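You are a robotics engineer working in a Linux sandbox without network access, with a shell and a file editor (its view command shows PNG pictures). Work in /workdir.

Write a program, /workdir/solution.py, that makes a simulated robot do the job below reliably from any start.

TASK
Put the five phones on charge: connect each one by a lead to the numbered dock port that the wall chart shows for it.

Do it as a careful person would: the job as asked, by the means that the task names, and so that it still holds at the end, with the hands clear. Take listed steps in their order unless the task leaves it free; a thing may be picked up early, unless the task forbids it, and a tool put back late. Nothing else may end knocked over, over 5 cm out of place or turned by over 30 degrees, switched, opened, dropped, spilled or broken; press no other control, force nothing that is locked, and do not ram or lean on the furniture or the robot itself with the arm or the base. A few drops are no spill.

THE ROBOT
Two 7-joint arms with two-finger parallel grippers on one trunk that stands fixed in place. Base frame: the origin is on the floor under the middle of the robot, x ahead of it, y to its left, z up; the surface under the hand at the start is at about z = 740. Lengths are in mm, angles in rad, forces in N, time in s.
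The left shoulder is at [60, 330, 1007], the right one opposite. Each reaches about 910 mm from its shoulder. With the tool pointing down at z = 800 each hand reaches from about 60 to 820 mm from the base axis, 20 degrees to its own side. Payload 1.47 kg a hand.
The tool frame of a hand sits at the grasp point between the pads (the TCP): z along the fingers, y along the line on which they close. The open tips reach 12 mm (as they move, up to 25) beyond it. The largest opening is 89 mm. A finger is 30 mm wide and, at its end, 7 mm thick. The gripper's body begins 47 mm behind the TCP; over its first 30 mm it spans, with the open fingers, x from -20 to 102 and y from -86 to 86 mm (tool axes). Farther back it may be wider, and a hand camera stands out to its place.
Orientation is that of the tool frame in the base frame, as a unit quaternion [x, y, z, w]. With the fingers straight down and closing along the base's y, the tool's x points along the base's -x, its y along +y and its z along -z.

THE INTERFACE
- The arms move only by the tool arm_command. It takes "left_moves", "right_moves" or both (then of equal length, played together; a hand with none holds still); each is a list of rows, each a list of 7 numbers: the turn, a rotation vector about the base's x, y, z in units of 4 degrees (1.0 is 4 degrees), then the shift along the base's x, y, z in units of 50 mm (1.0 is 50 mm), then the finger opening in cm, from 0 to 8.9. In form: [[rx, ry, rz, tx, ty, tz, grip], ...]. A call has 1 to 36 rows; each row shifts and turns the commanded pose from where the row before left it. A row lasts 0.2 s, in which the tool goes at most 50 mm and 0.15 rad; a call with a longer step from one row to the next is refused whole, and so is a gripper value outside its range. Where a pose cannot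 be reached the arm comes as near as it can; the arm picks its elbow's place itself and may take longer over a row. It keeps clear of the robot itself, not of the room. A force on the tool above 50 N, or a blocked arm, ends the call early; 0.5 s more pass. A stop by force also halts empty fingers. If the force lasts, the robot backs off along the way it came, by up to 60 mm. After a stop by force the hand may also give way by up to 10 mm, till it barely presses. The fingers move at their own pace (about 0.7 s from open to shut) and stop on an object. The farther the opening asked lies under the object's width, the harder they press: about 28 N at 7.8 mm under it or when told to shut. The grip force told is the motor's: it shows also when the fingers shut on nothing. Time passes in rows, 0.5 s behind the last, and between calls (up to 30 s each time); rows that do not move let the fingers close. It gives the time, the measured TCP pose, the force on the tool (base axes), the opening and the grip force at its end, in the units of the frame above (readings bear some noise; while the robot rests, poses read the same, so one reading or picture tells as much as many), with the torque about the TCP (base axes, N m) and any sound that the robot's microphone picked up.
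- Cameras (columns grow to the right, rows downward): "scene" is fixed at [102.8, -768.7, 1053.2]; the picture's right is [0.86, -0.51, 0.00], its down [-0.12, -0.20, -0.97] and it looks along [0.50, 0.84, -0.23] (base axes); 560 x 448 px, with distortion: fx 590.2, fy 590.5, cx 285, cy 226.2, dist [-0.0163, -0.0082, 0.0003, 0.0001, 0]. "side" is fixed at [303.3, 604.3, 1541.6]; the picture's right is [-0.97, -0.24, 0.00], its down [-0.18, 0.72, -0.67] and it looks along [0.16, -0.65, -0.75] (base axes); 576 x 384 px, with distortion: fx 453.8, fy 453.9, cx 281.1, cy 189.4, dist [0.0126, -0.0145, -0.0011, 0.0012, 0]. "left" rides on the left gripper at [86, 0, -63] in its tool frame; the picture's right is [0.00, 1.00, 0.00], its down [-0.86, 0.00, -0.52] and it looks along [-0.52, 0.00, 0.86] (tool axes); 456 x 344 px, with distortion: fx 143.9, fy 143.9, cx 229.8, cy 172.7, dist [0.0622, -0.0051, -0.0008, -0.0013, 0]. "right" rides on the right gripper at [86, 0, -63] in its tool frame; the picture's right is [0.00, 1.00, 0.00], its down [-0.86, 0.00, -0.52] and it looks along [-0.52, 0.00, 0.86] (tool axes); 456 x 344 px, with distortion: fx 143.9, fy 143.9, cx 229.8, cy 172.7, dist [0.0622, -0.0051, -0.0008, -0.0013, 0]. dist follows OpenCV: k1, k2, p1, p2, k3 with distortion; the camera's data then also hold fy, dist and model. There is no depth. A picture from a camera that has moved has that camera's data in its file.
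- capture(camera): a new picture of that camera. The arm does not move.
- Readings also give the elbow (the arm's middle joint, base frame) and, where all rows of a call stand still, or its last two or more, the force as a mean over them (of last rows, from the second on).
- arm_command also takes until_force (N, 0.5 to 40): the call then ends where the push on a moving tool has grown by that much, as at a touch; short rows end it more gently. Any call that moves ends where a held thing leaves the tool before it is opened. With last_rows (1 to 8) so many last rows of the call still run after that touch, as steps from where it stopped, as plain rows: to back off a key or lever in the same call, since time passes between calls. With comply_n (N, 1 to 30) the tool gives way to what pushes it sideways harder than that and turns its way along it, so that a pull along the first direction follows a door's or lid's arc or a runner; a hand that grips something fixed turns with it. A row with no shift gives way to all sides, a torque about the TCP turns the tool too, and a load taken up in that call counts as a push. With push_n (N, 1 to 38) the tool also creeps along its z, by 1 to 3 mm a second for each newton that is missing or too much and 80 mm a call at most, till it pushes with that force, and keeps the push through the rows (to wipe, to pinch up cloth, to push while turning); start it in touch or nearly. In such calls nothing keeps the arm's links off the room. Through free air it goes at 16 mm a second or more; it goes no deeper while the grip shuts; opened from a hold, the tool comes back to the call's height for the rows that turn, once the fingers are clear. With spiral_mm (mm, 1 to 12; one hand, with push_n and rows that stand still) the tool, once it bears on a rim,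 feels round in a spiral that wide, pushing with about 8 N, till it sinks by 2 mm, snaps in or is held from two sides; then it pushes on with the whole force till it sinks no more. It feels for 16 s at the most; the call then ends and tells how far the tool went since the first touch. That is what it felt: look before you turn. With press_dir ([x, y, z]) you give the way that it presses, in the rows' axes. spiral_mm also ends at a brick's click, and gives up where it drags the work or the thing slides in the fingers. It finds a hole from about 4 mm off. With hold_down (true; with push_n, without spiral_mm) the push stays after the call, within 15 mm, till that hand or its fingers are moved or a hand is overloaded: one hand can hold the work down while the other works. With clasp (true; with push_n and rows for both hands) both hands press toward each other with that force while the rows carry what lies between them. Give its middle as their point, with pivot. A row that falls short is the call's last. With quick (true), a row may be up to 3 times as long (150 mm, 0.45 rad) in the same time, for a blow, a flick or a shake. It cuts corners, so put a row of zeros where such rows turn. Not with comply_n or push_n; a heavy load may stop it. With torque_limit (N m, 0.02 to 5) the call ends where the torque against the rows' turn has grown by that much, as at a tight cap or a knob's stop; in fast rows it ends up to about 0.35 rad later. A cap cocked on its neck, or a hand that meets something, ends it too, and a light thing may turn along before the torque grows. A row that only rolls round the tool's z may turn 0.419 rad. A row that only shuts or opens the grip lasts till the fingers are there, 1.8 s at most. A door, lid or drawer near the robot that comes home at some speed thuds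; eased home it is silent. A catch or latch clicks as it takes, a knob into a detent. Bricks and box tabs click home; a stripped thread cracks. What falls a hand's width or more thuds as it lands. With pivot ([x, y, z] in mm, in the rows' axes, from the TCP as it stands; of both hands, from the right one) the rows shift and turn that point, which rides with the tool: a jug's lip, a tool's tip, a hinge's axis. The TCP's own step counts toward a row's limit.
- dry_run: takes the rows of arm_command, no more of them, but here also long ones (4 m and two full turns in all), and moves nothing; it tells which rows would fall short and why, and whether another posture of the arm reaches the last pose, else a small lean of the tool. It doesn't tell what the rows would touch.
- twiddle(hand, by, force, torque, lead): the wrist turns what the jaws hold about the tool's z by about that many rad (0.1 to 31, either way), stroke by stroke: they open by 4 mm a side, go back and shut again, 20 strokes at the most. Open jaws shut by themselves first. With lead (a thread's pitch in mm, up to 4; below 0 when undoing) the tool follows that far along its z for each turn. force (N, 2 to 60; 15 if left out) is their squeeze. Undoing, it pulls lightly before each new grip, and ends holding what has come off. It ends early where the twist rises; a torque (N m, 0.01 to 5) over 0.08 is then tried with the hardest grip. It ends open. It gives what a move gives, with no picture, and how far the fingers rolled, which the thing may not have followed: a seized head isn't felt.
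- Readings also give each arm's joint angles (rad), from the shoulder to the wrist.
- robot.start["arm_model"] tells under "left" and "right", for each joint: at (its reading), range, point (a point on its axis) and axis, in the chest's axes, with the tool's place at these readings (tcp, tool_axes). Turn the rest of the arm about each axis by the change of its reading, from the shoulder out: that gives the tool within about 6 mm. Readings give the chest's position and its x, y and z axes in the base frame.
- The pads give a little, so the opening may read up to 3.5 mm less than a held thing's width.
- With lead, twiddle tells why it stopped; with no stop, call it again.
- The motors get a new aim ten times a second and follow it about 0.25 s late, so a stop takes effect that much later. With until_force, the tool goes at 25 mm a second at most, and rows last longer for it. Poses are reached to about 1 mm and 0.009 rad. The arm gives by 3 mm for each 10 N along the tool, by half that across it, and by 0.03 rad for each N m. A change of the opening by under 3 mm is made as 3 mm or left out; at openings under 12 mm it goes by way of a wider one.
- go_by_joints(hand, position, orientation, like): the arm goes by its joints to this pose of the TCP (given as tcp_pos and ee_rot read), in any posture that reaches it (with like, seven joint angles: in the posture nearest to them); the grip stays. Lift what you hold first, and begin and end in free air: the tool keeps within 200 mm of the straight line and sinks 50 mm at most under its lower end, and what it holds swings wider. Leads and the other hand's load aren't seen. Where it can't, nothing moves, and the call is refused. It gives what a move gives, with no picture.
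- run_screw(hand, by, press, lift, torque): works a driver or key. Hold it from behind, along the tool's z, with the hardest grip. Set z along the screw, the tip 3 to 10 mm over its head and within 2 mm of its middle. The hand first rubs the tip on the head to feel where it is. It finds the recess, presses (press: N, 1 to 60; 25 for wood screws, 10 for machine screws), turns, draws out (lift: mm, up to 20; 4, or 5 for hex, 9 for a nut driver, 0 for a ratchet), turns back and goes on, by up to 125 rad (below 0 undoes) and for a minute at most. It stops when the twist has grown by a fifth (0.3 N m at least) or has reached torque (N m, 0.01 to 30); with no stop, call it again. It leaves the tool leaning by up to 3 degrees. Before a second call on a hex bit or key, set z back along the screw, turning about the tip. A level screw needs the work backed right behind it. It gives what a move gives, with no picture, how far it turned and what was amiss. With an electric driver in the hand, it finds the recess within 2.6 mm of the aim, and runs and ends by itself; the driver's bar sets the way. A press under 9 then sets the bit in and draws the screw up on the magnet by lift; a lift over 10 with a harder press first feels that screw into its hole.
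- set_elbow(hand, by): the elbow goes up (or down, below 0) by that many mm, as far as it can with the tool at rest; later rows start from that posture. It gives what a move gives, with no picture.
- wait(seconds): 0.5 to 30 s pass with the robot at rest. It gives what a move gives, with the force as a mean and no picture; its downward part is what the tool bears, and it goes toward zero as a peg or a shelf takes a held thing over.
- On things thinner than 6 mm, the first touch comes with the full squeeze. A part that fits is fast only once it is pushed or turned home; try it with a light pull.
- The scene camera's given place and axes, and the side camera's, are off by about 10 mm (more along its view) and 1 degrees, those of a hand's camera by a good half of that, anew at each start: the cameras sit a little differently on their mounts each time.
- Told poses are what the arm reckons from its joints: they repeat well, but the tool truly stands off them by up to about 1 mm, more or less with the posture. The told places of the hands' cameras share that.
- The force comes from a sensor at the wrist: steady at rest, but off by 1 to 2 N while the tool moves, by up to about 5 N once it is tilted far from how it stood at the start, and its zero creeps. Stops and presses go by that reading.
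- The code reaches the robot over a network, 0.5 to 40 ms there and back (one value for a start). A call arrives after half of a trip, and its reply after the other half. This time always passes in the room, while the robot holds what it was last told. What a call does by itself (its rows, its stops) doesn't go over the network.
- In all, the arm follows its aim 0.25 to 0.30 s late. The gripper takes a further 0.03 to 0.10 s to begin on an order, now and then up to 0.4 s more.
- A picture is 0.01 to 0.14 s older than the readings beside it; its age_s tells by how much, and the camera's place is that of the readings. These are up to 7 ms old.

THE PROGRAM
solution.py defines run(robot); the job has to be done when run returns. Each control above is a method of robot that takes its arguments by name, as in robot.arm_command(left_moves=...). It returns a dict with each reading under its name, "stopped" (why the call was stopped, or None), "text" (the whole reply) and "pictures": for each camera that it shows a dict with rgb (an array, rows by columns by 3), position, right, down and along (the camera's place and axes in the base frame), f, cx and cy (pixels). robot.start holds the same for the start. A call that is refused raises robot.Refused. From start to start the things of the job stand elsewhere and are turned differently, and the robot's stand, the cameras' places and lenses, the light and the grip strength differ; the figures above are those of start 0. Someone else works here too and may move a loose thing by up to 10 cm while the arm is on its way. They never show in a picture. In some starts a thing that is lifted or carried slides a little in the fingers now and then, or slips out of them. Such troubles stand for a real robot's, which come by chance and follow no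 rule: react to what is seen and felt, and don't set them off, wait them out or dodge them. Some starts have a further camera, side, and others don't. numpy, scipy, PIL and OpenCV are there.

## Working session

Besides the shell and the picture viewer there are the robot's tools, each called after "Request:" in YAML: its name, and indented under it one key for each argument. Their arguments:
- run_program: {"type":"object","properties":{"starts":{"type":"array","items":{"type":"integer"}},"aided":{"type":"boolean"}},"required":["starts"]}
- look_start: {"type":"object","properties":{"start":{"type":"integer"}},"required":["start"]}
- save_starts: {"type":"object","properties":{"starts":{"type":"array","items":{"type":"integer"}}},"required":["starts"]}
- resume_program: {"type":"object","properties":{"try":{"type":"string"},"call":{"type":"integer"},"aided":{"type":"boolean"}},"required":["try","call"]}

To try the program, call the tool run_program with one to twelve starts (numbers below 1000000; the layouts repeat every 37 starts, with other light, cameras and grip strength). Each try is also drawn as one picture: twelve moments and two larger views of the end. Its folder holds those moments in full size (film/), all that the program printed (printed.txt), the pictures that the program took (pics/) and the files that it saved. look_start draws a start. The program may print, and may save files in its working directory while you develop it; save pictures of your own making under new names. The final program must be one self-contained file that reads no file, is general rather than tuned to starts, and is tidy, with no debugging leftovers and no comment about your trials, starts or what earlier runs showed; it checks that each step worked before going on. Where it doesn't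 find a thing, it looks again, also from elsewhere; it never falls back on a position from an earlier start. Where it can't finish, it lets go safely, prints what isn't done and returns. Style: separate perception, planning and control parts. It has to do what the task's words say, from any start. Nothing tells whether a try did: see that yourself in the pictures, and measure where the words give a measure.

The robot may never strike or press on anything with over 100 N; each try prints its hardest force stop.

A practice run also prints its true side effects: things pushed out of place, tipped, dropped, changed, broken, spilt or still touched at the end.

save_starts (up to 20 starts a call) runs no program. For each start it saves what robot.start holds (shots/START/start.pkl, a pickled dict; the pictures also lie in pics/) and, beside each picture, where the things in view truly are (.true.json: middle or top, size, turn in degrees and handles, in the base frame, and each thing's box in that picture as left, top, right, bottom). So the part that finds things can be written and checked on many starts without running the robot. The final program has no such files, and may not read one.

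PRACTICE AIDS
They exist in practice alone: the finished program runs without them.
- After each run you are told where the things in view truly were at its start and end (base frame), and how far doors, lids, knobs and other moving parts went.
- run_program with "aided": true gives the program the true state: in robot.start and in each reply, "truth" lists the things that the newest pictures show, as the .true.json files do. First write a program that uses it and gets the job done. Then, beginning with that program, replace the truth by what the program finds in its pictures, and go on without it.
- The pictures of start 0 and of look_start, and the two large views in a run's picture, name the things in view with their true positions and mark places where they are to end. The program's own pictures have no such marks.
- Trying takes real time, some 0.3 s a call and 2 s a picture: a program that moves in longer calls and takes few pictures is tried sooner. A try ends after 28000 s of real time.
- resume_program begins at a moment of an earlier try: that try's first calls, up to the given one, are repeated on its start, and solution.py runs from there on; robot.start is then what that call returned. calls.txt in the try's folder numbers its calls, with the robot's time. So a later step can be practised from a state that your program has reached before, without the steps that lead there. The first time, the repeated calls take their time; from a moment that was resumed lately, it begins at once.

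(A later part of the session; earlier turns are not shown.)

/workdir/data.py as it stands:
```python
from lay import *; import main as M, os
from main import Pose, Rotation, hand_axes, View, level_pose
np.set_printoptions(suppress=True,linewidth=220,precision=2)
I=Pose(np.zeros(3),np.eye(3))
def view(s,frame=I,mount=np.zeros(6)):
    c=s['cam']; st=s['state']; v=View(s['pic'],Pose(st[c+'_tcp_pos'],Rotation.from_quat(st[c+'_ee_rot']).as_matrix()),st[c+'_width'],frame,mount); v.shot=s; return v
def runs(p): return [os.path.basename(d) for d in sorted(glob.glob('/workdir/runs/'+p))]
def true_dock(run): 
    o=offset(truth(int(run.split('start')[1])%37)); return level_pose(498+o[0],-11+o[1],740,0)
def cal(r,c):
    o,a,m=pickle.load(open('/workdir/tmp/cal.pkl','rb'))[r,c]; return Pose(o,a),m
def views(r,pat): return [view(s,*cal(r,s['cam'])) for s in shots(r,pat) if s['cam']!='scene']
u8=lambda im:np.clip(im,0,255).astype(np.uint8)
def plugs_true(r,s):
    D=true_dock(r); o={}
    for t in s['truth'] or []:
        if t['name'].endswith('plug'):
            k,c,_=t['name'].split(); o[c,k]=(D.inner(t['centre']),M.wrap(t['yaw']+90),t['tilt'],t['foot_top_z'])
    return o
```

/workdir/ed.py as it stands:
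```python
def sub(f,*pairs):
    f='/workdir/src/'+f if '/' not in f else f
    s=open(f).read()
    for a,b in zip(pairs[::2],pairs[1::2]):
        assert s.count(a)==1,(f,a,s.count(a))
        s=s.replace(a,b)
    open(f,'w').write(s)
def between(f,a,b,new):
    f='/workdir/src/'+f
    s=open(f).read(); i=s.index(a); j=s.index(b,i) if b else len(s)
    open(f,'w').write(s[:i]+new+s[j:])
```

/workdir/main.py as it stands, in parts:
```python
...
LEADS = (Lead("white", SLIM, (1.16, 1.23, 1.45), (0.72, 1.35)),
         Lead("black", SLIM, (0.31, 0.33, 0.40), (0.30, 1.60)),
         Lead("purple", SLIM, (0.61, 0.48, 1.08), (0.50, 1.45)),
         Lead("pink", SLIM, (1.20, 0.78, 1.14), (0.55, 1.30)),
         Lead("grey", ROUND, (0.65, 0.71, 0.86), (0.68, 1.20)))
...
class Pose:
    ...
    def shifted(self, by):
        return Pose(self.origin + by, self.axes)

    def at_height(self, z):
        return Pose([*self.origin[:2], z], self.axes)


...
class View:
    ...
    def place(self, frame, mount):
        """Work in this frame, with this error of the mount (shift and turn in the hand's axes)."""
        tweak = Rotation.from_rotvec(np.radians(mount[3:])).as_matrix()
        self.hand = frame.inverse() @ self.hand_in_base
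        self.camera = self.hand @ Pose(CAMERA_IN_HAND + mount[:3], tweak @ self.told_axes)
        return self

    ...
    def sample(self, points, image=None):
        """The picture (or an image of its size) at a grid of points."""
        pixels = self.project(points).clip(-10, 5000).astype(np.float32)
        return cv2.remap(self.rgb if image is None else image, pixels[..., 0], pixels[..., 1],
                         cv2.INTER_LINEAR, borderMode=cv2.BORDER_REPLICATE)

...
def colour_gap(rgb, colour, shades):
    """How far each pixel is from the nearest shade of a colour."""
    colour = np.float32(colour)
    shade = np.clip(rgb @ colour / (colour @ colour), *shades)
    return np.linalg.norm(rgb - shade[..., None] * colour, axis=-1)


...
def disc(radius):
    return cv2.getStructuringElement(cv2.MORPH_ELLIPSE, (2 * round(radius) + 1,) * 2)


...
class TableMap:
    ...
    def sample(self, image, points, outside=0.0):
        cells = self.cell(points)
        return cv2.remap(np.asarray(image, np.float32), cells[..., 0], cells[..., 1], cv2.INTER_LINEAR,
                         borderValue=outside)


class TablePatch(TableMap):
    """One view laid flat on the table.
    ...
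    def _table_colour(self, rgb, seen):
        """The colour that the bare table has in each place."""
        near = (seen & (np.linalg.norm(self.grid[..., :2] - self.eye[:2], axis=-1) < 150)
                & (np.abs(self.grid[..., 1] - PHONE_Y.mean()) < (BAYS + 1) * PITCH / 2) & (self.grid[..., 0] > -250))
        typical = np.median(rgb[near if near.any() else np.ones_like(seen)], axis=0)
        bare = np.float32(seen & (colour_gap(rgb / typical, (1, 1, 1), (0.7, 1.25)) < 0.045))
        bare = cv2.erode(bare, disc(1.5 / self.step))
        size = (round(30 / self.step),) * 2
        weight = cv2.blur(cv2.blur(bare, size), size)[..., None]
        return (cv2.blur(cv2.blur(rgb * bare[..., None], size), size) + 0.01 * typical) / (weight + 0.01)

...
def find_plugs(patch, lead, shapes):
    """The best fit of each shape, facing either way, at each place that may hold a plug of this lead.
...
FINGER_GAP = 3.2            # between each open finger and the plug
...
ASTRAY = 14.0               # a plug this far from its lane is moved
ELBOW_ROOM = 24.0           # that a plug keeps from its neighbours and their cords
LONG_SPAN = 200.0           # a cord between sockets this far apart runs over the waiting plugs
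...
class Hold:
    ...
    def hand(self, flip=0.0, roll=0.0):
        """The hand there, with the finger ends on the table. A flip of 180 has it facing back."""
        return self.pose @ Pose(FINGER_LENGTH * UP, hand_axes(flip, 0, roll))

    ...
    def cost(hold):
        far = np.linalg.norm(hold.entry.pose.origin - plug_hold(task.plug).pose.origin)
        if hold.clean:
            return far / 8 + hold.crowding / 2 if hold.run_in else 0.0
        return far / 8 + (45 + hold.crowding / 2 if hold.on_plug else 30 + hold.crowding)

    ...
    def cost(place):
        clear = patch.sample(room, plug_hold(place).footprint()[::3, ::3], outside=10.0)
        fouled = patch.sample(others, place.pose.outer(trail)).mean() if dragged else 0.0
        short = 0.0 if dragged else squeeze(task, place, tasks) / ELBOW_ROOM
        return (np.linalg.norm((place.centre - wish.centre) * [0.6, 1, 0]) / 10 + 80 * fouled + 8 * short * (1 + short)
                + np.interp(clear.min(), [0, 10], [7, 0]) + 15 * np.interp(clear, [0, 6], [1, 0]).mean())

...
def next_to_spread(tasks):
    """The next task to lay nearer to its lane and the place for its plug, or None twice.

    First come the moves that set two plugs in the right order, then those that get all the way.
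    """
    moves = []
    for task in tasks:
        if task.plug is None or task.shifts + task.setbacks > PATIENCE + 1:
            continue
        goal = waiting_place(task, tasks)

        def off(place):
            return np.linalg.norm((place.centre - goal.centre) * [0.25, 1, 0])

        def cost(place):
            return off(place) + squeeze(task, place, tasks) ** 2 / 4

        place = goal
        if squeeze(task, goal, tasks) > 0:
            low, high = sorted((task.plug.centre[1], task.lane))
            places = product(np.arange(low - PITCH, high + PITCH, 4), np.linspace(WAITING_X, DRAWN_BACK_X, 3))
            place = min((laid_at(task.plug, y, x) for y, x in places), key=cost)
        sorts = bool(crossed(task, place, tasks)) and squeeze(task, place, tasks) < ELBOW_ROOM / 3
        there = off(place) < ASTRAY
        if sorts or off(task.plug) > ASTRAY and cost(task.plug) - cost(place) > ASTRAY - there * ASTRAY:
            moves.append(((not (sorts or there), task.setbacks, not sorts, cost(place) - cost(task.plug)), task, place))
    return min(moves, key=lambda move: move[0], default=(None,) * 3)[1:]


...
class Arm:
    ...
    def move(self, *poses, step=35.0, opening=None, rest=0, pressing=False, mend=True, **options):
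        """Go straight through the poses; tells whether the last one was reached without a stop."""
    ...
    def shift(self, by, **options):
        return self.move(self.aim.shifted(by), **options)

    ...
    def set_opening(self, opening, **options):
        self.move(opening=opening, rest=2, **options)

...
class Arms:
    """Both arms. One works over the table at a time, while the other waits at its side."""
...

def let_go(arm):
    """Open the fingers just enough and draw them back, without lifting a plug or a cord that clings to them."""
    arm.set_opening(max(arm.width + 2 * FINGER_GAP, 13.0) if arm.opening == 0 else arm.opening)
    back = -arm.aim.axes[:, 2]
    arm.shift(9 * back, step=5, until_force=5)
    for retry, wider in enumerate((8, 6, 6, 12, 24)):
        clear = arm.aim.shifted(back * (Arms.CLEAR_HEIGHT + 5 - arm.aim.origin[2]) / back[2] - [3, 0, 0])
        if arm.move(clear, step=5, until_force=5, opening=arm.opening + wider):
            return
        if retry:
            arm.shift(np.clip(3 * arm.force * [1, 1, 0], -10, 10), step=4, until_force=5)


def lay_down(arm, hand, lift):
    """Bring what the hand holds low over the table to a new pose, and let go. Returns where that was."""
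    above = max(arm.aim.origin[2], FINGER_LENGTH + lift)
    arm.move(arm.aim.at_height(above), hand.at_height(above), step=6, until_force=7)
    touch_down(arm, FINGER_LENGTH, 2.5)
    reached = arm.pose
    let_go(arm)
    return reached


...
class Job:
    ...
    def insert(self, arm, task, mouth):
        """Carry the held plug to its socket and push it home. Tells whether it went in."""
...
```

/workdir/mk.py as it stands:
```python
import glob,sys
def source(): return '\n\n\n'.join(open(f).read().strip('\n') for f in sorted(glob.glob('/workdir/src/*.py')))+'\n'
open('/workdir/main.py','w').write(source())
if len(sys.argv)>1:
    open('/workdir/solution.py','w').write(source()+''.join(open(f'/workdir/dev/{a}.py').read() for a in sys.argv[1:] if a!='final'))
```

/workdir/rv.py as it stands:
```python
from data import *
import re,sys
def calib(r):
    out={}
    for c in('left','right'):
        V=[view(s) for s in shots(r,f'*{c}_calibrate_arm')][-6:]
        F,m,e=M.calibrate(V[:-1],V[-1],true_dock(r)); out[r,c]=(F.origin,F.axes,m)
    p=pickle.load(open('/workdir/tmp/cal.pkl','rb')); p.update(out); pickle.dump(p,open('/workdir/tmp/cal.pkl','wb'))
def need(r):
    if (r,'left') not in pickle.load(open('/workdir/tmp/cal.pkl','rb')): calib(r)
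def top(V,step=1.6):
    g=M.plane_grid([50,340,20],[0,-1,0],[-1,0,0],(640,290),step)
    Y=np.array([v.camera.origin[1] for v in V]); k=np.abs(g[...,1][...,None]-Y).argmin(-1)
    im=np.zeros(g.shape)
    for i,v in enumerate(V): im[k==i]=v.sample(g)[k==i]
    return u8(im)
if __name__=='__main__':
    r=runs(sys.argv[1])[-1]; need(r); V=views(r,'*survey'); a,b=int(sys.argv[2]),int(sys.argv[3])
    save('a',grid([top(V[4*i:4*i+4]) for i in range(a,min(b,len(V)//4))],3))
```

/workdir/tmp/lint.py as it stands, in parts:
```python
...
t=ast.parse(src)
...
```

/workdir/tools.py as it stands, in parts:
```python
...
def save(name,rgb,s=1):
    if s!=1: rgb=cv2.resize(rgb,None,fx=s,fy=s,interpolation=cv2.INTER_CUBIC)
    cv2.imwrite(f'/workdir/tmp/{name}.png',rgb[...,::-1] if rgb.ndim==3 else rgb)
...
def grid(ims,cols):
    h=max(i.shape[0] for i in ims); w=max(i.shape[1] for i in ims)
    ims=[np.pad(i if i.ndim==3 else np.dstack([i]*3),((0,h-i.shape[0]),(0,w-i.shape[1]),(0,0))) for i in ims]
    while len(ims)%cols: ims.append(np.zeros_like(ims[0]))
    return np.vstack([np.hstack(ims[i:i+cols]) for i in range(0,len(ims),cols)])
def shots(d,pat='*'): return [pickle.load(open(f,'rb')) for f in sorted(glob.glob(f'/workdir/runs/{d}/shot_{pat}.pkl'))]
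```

View /workdir/tmp/a.png

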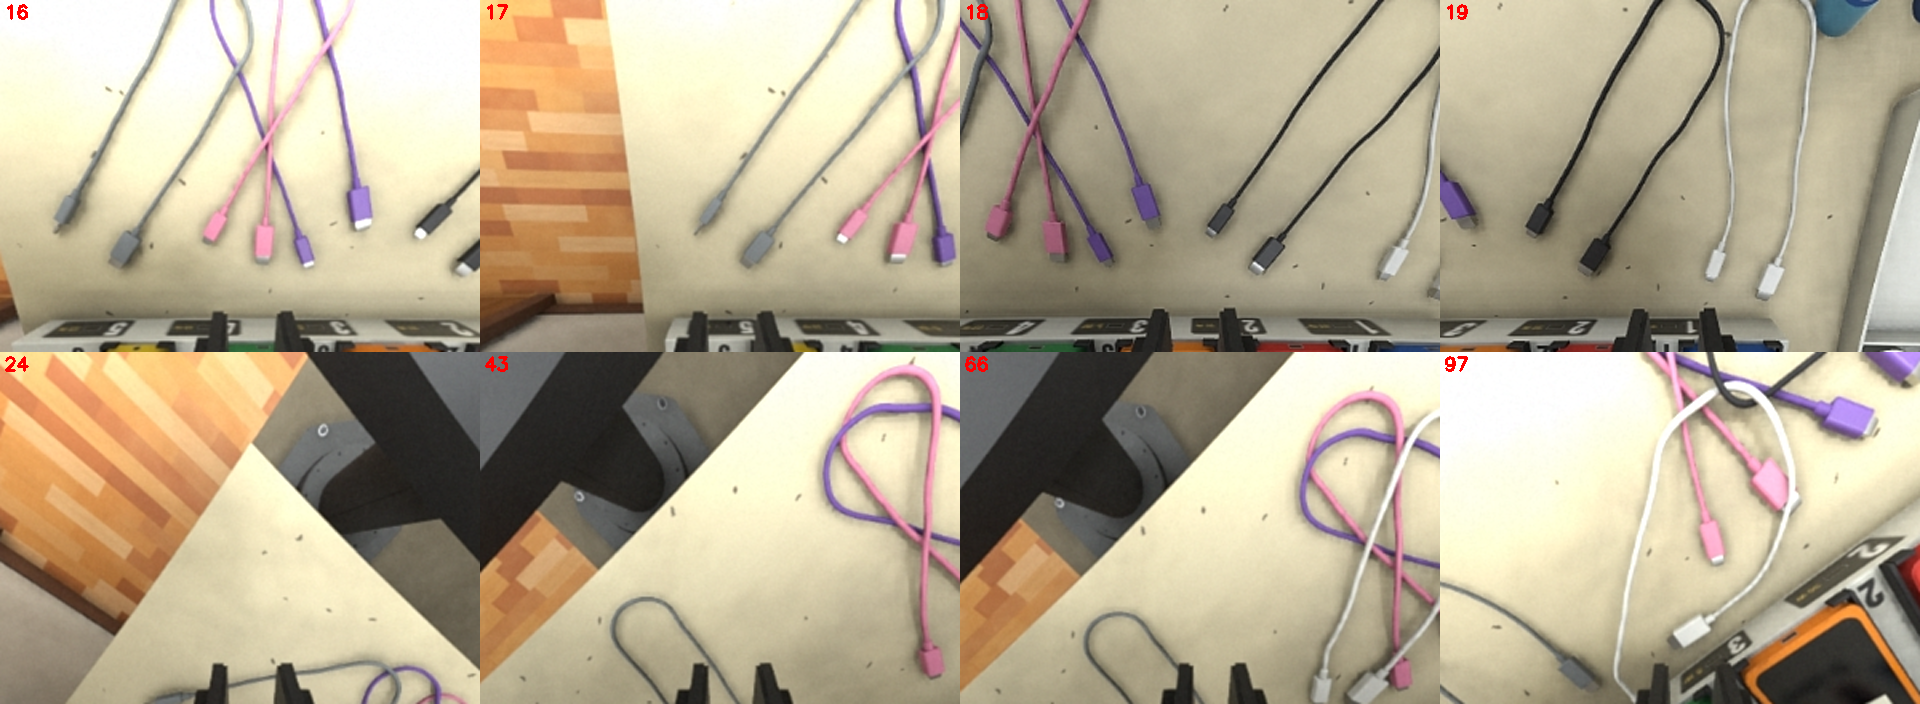

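```bash
cd /workdir && cat lay.py | head -30; cat > t_burn.py <<'E'
from rv import *
rows=[]
for r in runs('02[4-9]*')+runs('042*'):
    S=shots(r,'*survey')[:4]
    f=[np.mean(s['pic']['rgb'][20:170,120:340,0]>=252) for s in S]; g=[np.mean(s['pic']['rgb'][20:170,120:340,2]>=250) for s in S]
    rows.append((max(f),max(g),r,S[int(np.argmax(f))]['cam']))
for x in sorted(rows)[::-1][:14]: print(np.round(x[:2],3),*x[2:])
print(len(rows))
E
python mk.py && python t_burn.py
```

```text
from tools import *
REF={'yellow cased phone':(560,-167),'red cased phone':(582,145),'blue cased phone':(582,249),'screen spray':(262,317),'green cased phone':(582,-63),'orange cased phone':(582,41)}
def offset(t):
    for k in REF:
        if k in t: return np.round((np.array(t[k]['centre'][:2])-REF[k])/50)*50
COL={'white':(200,200,200),'black':(0,0,0),'purple':(130,50,190),'pink':(255,110,160),'grey':(110,110,110)}
[0.5  0.11] 042_start328 right
[0.32 0.  ] 027_start172 right
[0.28 0.  ] 024_start114 right
[0.19 0.  ] 028_start231 right
[0.16 0.  ] 024_start125 left
[0.06 0.  ] 027_start174 left
[0.01 0.01] 042_start322 left
[0.01 0.  ] 025_start130 left
[0.01 0.  ] 029_start236 right
[0.   0.01] 028_start225 left
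[0. 0.] 024_start116 right
[0. 0.] 042_start324 right
[0. 0.] 028_start227 right
[0. 0.] 028_start222 left
74
```

```bash
cd /workdir && cat > t_burn2.py <<'E'
from rv import *
r=runs(sys.argv[1])[-1]; need(r); ims=[]
for n in sys.argv[2:]:
    v,=views(r,f'*{int(n):03d}_*'); y=v.hand.origin[1]
    P=M.TablePatch(v,(-280,y-150),(0,y+150),0.8); W=M.LEADS[0]
    a=u8(v.sample(P.grid)); b=u8(P.colour*128); b[~P.known]//=2
    e=u8(np.repeat((P.evidence[W]*127+128)[...,None],3,-1))
    for p in M.find_plugs(P,W,[(M.WIDE,False),(M.SLIM,False)]):
        if p.support>150: print(n,p.kind.name,p.centre[:2],round(p.yaw),round(p.fit,2),round(p.support))
    ims+=[a,b,e]
    print(v.sample(P.grid)[60:340:40,180].round())
save('a',grid([i[::-1,::-1] for i in ims],6))
E
python t_burn2.py 042_start328 16 17 43 19
```

```text
16 wide [-227.89  -37.6 ] 70 0.81 667
16 slim [-226.69  -33.22] 62 0.86 536
16 wide [-227.21  -36.34] -118 0.76 650
16 slim [-229.74  -42.24] -106 0.82 506
16 wide [-227.97  -38.73] 66 0.8 670
16 slim [-230.04  -38.01] 74 0.85 512
16 wide [-227.51  -38.93] -114 0.76 650
16 slim [-230.56  -43.58] -102 0.82 507
16 wide [-227.72  -20.02] -70 0.58 490
16 slim [-228.94  -20.53] -68 0.62 390
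16 wide [-228.09  -20.07] 100 0.56 502
16 slim [-228.41  -20.14] 102 0.56 389
[[255. 255. 237.]
 [166. 147. 162.]
 [255. 255. 230.]
 [241. 213. 188.]
 [234. 220. 185.]
 [223. 211. 175.]
 [195. 185. 154.]]
17 wide [-229.99 -223.07] 84 0.81 691
17 slim [-231.13 -220.35] 82 0.92 568
17 wide [-230.02 -228.1 ] -96 0.79 676
17 slim [-231.34 -227.76] -88 0.92 549
17 wide [-229.91 -223.94] 86 0.82 691
17 slim [-231.41 -223.83] 86 0.93 571
17 wide [-229.87 -230.46] -94 0.8 682
17 slim [-231.3  -229.36] -94 0.92 566
17 wide [-230.54 -242.35] 84 0.73 634
17 slim [-231.85 -242.17] 82 0.86 534
17 wide [-230.04 -242.41] -96 0.74 652
17 slim [-231.56 -242.33] -90 0.88 549
17 wide [-232.14 -260.05] 78 0.61 470
17 slim [-231.96 -260.06] 76 0.68 400
17 wide [-231.33 -260.23] -100 0.62 550
17 slim [-231.82 -260.14] -100 0.71 464
17 wide [-218.46 -106.8 ] -24 0.39 292
17 slim [-219.39 -106.42] -22 0.48 254
17 wide [-217.85 -107.73] 150 0.39 347
17 slim [-219.11 -107.08] 158 0.47 327
[[255. 255. 252.]
 [254. 253. 215.]
 [253. 242. 201.]
 [235. 224. 188.]
 [151. 143. 119.]
 [204. 193. 159.]
 [190. 181. 148.]]
43 slim [-274.5    75.65] 90 0.26 204
43 slim [-274.5    75.75] 90 0.26 204
[[214. 204. 169.]
 [201. 191. 158.]
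 [195. 185. 153.]
 [ 33.  30.  27.]
 [ 36.  34.  31.]
 [ 65.  60.  48.]
 [ 12.  12.  11.]]
19 wide [-42.4  304.36] -16 0.57 496
19 slim [-41.92 304.22] -16 0.9 534
19 wide [-41.26 304.38] 158 0.46 333
19 slim [-42.27 304.84] 164 0.77 391
19 wide [-57.88 252.27] -16 0.33 293
19 slim [-58.01 251.76] -18 0.74 417
19 wide [-57.06 251.45] 162 0.23 154
19 slim [-57.06 251.45] 162 0.59 269
19 wide [-57.62 251.89] -16 0.33 293
19 slim [-57.62 251.89] -16 0.74 418
19 wide [-57.18 251.6 ] 162 0.23 153
19 slim [-57.18 251.6 ] 162 0.59 269
19 wide [-43.85 305.18] -16 0.55 482
19 slim [-43.85 305.18] -16 0.88 523
19 wide [-43.56 304.68] 176 0.44 318
19 slim [-43.85 305.18] 164 0.75 379
[[187. 179. 152.]
 [199. 190. 161.]
 [189. 181. 152.]
 [167. 160. 134.]
 [168. 160. 133.]
 [154. 146. 120.]
 [151. 144. 119.]]
```

View /workdir/tmp/a.png

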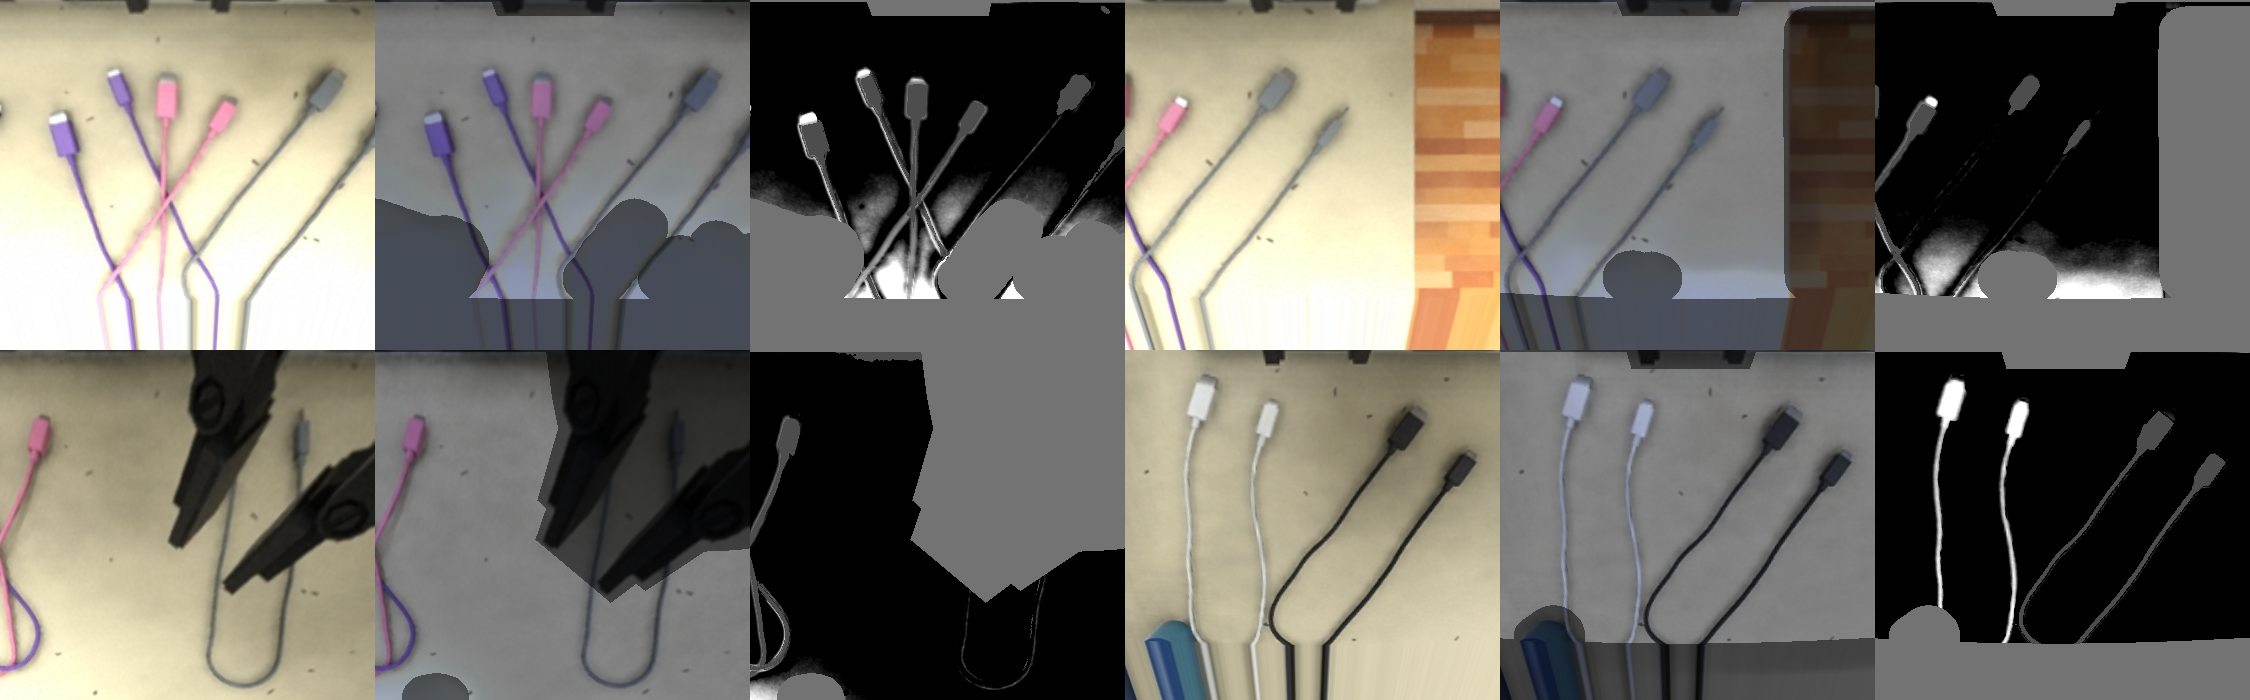

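```bash
cd /workdir && cp main.py tmp/old_main.py && cat > e1.py <<'E'
from ed import *
sub('45_plugs.py',
'''        """The colour that the bare table has in each place."""''',
'''        """The colour that the bare table has in each place. In broad glare the picture is clipped towards white."""''',
'''        bare = np.float32(seen & (colour_gap(rgb / typical, (1, 1, 1), (0.7, 1.25)) < 0.045))
        bare = cv2.erode(bare, disc(1.5 / self.step))
''','''        clipped = np.uint8(seen & (rgb > 245 * typical / typical.max()).all(axis=-1))
        glare = cv2.morphologyEx(clipped, cv2.MORPH_OPEN, disc(12 / self.step)) > 0
        bare = np.float32(glare | seen & (colour_gap(rgb / typical, (1, 1, 1), (0.7, 1.25)) < 0.045))
        bare = cv2.erode(bare, disc(1.5 / self.step))
''')
between('60_control.py','def let_go(arm):','def lay_down','''def let_go(arm):
    """Open the fingers just enough and draw them back, without lifting a plug or a cord that clings to them.

    The hand rises so high that a loop of cord slides off before the hand goes elsewhere.
    """
    arm.set_opening(max(arm.width + 2 * FINGER_GAP, 13.0) if arm.opening == 0 else arm.opening)
    back = -arm.aim.axes[:, 2]
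    arm.shift(9 * back, step=5, until_force=5)
    for retry, wider in enumerate((8, 6, 6, 12, 24)):
        clear = arm.aim.shifted(back * max(Arms.CLEAR_HEIGHT - arm.aim.origin[2], 0) / back[2] - [3, 0, 0])
        arm.move(clear, clear.at_height(Arms.TRAVEL_HEIGHT), step=5, until_force=5, opening=arm.opening + wider)
        if not arm.reply["stopped"]:
            return
        if retry:
            arm.shift(np.clip(3 * arm.force * [1, 1, 0], -10, 10), step=4, until_force=5)


''')
sub('50_plan.py',
'''        if sorts or off(task.plug) > ASTRAY and cost(task.plug) - cost(place) > ASTRAY - there * ASTRAY:
''','''        astray = off(task.plug) > ASTRAY or there and place.centre[0] - task.plug.centre[0] > LAGGING
        if sorts or astray and cost(task.plug) - cost(place) > ASTRAY - there * ASTRAY:
''',
'''ELBOW_ROOM = 24.0 ''','''LAGGING = 24.0              # and so is one this far behind its place, where other leads' loops come to stand
ELBOW_ROOM = 24.0 ''')
E
python e1.py && python mk.py && cat > t_burn3.py <<'E'
from rv import *
sys.path.insert(0,'tmp'); import old_main as O
for r in sys.argv[1:]:
    need(r); res={}
    V=views(r,'*survey')[:24]+views(r,'*inspect')[::2]
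    for v in V:
        if v.shot['pic']['rgb'][20:170,120:340,0].__ge__(250).mean()<.01: continue
        T=plugs_true(r,v.shot); y=v.hand.origin[1]
        for nm,X in(('old',O),('new',M)):
            P=X.TablePatch(v,(-280,y-150),(0,y+150),0.8); R=res.setdefault(nm,dict(false=[],true=[],known=[]))
            R['known'].append(P.known.mean())
            for L in X.LEADS:
                F=X.find_plugs(P,L,[(X.WIDE,False),(L.phone_plug,False)]); tr=[t for k,t in T.items() if k[0]==L.name]
                R['false'].append(max([p.support for p in F if all(np.linalg.norm(p.centre[:2]-t[0][:2])>25 for t in tr) and -270<p.centre[0]<-16],default=0))
                R['true']+=[max([p.support for p in F if np.linalg.norm(p.centre[:2]-t[0][:2])<6],default=0) for t in tr if abs(t[0][1]-y)<110 and t[0][2]<8 and -200<t[0][0]<-40]
    for nm,R in res.items(): print(r,nm,'false top',np.sort(R['false'])[::-1][:6].round(),'true low',np.sort(R['true'])[:6].round(),'mean',np.mean(R['true']).round(),'known',np.mean(R['known']).round(2),flush=True)
E
(python t_burn3.py 042_start328 027_start172 024_start114 > tmp/o1.txt 2>&1 & python t_burn3.py 028_start231 024_start125 027_start174 > tmp/o2.txt 2>&1; wait); cat tmp/o1.txt tmp/o2.txt; python t_burn2.py 042_start328 16 17 43 19 | grep -v '^ *\['
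```

```text
042_start328 old false top [813. 725. 691. 670. 544. 477.] true low [0. 0. 0. 0. 0. 0.] mean 326.0 known 0.64
042_start328 new false top [385. 288. 201. 187. 167.   0.] true low [0. 0. 0. 0. 0. 0.] mean 326.0 known 0.69
027_start172 old false top [0 0 0 0 0 0] true low [  0.   0.   0. 223. 235. 251.] mean 404.0 known 0.71
027_start172 new false top [0 0 0 0 0 0] true low [  0.   0.   0. 223. 235. 251.] mean 404.0 known 0.71
024_start114 old false top [0 0 0 0 0 0] true low [0. 0. 0. 0. 0. 0.] mean 305.0 known 0.73
024_start114 new false top [0 0 0 0 0 0] true low [0. 0. 0. 0. 0. 0.] mean 305.0 known 0.73
028_start231 old false top [0 0 0 0 0 0] true low [  0.   0.   0.   0.   0. 194.] mean 352.0 known 0.73
028_start231 new false top [0 0 0 0 0 0] true low [  0.   0.   0.   0.   0. 194.] mean 352.0 known 0.73
024_start125 old false top [0 0 0 0 0 0] true low [  0.   0.   0.   0. 389. 418.] mean 391.0 known 0.75
024_start125 new false top [0 0 0 0 0 0] true low [  0.   0.   0.   0. 389. 418.] mean 391.0 known 0.75
027_start174 old false top [0 0 0 0 0 0] true low [  0.   0. 381. 384. 396. 399.] mean 392.0 known 0.79
027_start174 new false top [0 0 0 0 0 0] true low [  0.   0. 381. 384. 396. 399.] mean 392.0 known 0.79
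19 wide [-42.4  304.36] -16 0.57 496
19 slim [-41.92 304.22] -16 0.9 534
19 wide [-41.26 304.38] 158 0.46 333
19 slim [-42.27 304.84] 164 0.77 391
19 wide [-57.88 252.27] -16 0.33 293
19 slim [-58.01 251.76] -18 0.74 417
19 wide [-57.06 251.45] 162 0.23 154
19 slim [-57.06 251.45] 162 0.59 269
19 wide [-57.62 251.89] -16 0.33 293
19 slim [-57.62 251.89] -16 0.74 418
19 wide [-57.18 251.6 ] 162 0.23 153
19 slim [-57.18 251.6 ] 162 0.59 269
19 wide [-43.85 305.18] -16 0.55 482
19 slim [-43.85 305.18] -16 0.88 523
19 wide [-43.56 304.68] 176 0.44 318
19 slim [-43.85 305.18] 164 0.75 379
```

View /workdir/tmp/a.png

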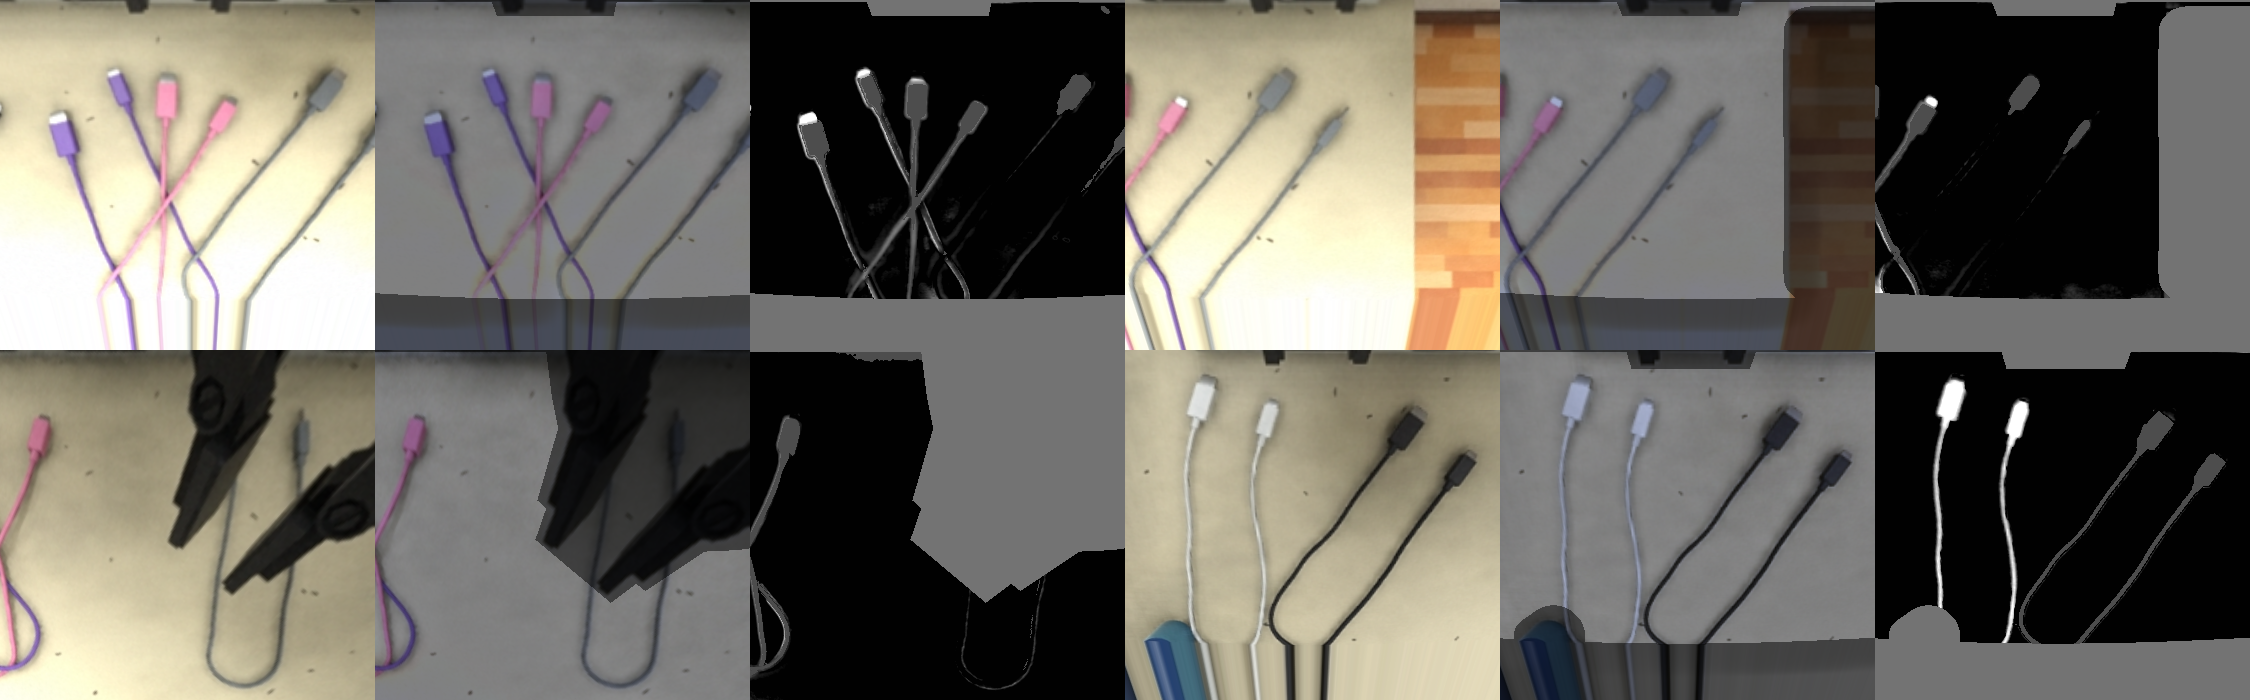

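```bash
cd /workdir && cat > t_burn4.py <<'E'
from rv import *
r=sys.argv[1]; need(r)
for n,v in enumerate(views(r,'*survey')[:24]+views(r,'*inspect')[::2]):
    if v.shot['pic']['rgb'][20:170,120:340,0].__ge__(250).mean()<.01: continue
    T=plugs_true(r,v.shot); y=v.hand.origin[1]; P=M.TablePatch(v,(-280,y-150),(0,y+150),0.8)
    for L in M.LEADS:
        F=M.find_plugs(P,L,[(M.WIDE,False),(L.phone_plug,False)]); tr=[t for k,t in T.items() if k[0]==L.name]
        F=[p for p in F if all(np.linalg.norm(p.centre[:2]-t[0][:2])>25 for t in tr) and -270<p.centre[0]<-16]
        if F: p=max(F,key=lambda p:p.support); print(n,v.shot['tag'],v.hand.origin.round(),L.name,p.centre[:2].round(),round(p.fit,2),round(p.support),len(tr))
E
python t_burn4.py 042_start328; python mk.py dbg wrap; python tmp/lint.py; cp -r src src_044
```

```text
6 survey [-159.  -65.  135.] pink [-160.  -48.] 0.23 187 2
6 survey [-159.  -65.  135.] grey [-207.  -72.] 0.23 167 2
27 inspect [-84. -83. 104.] black [ -74. -171.] 0.37 288 2
35 inspect [-198.  -50.  105.] pink [-153.   94.] 0.25 201 2
38 inspect [-62. -39. 105.] black [-64. -99.] 0.56 385 2
unused ['_', '__iter__', '__matmul__', '__post_init__', '__str__', 'run']
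1957 Counter({100: 50, 105: 47, 110: 33, 115: 23, 120: 2})
```

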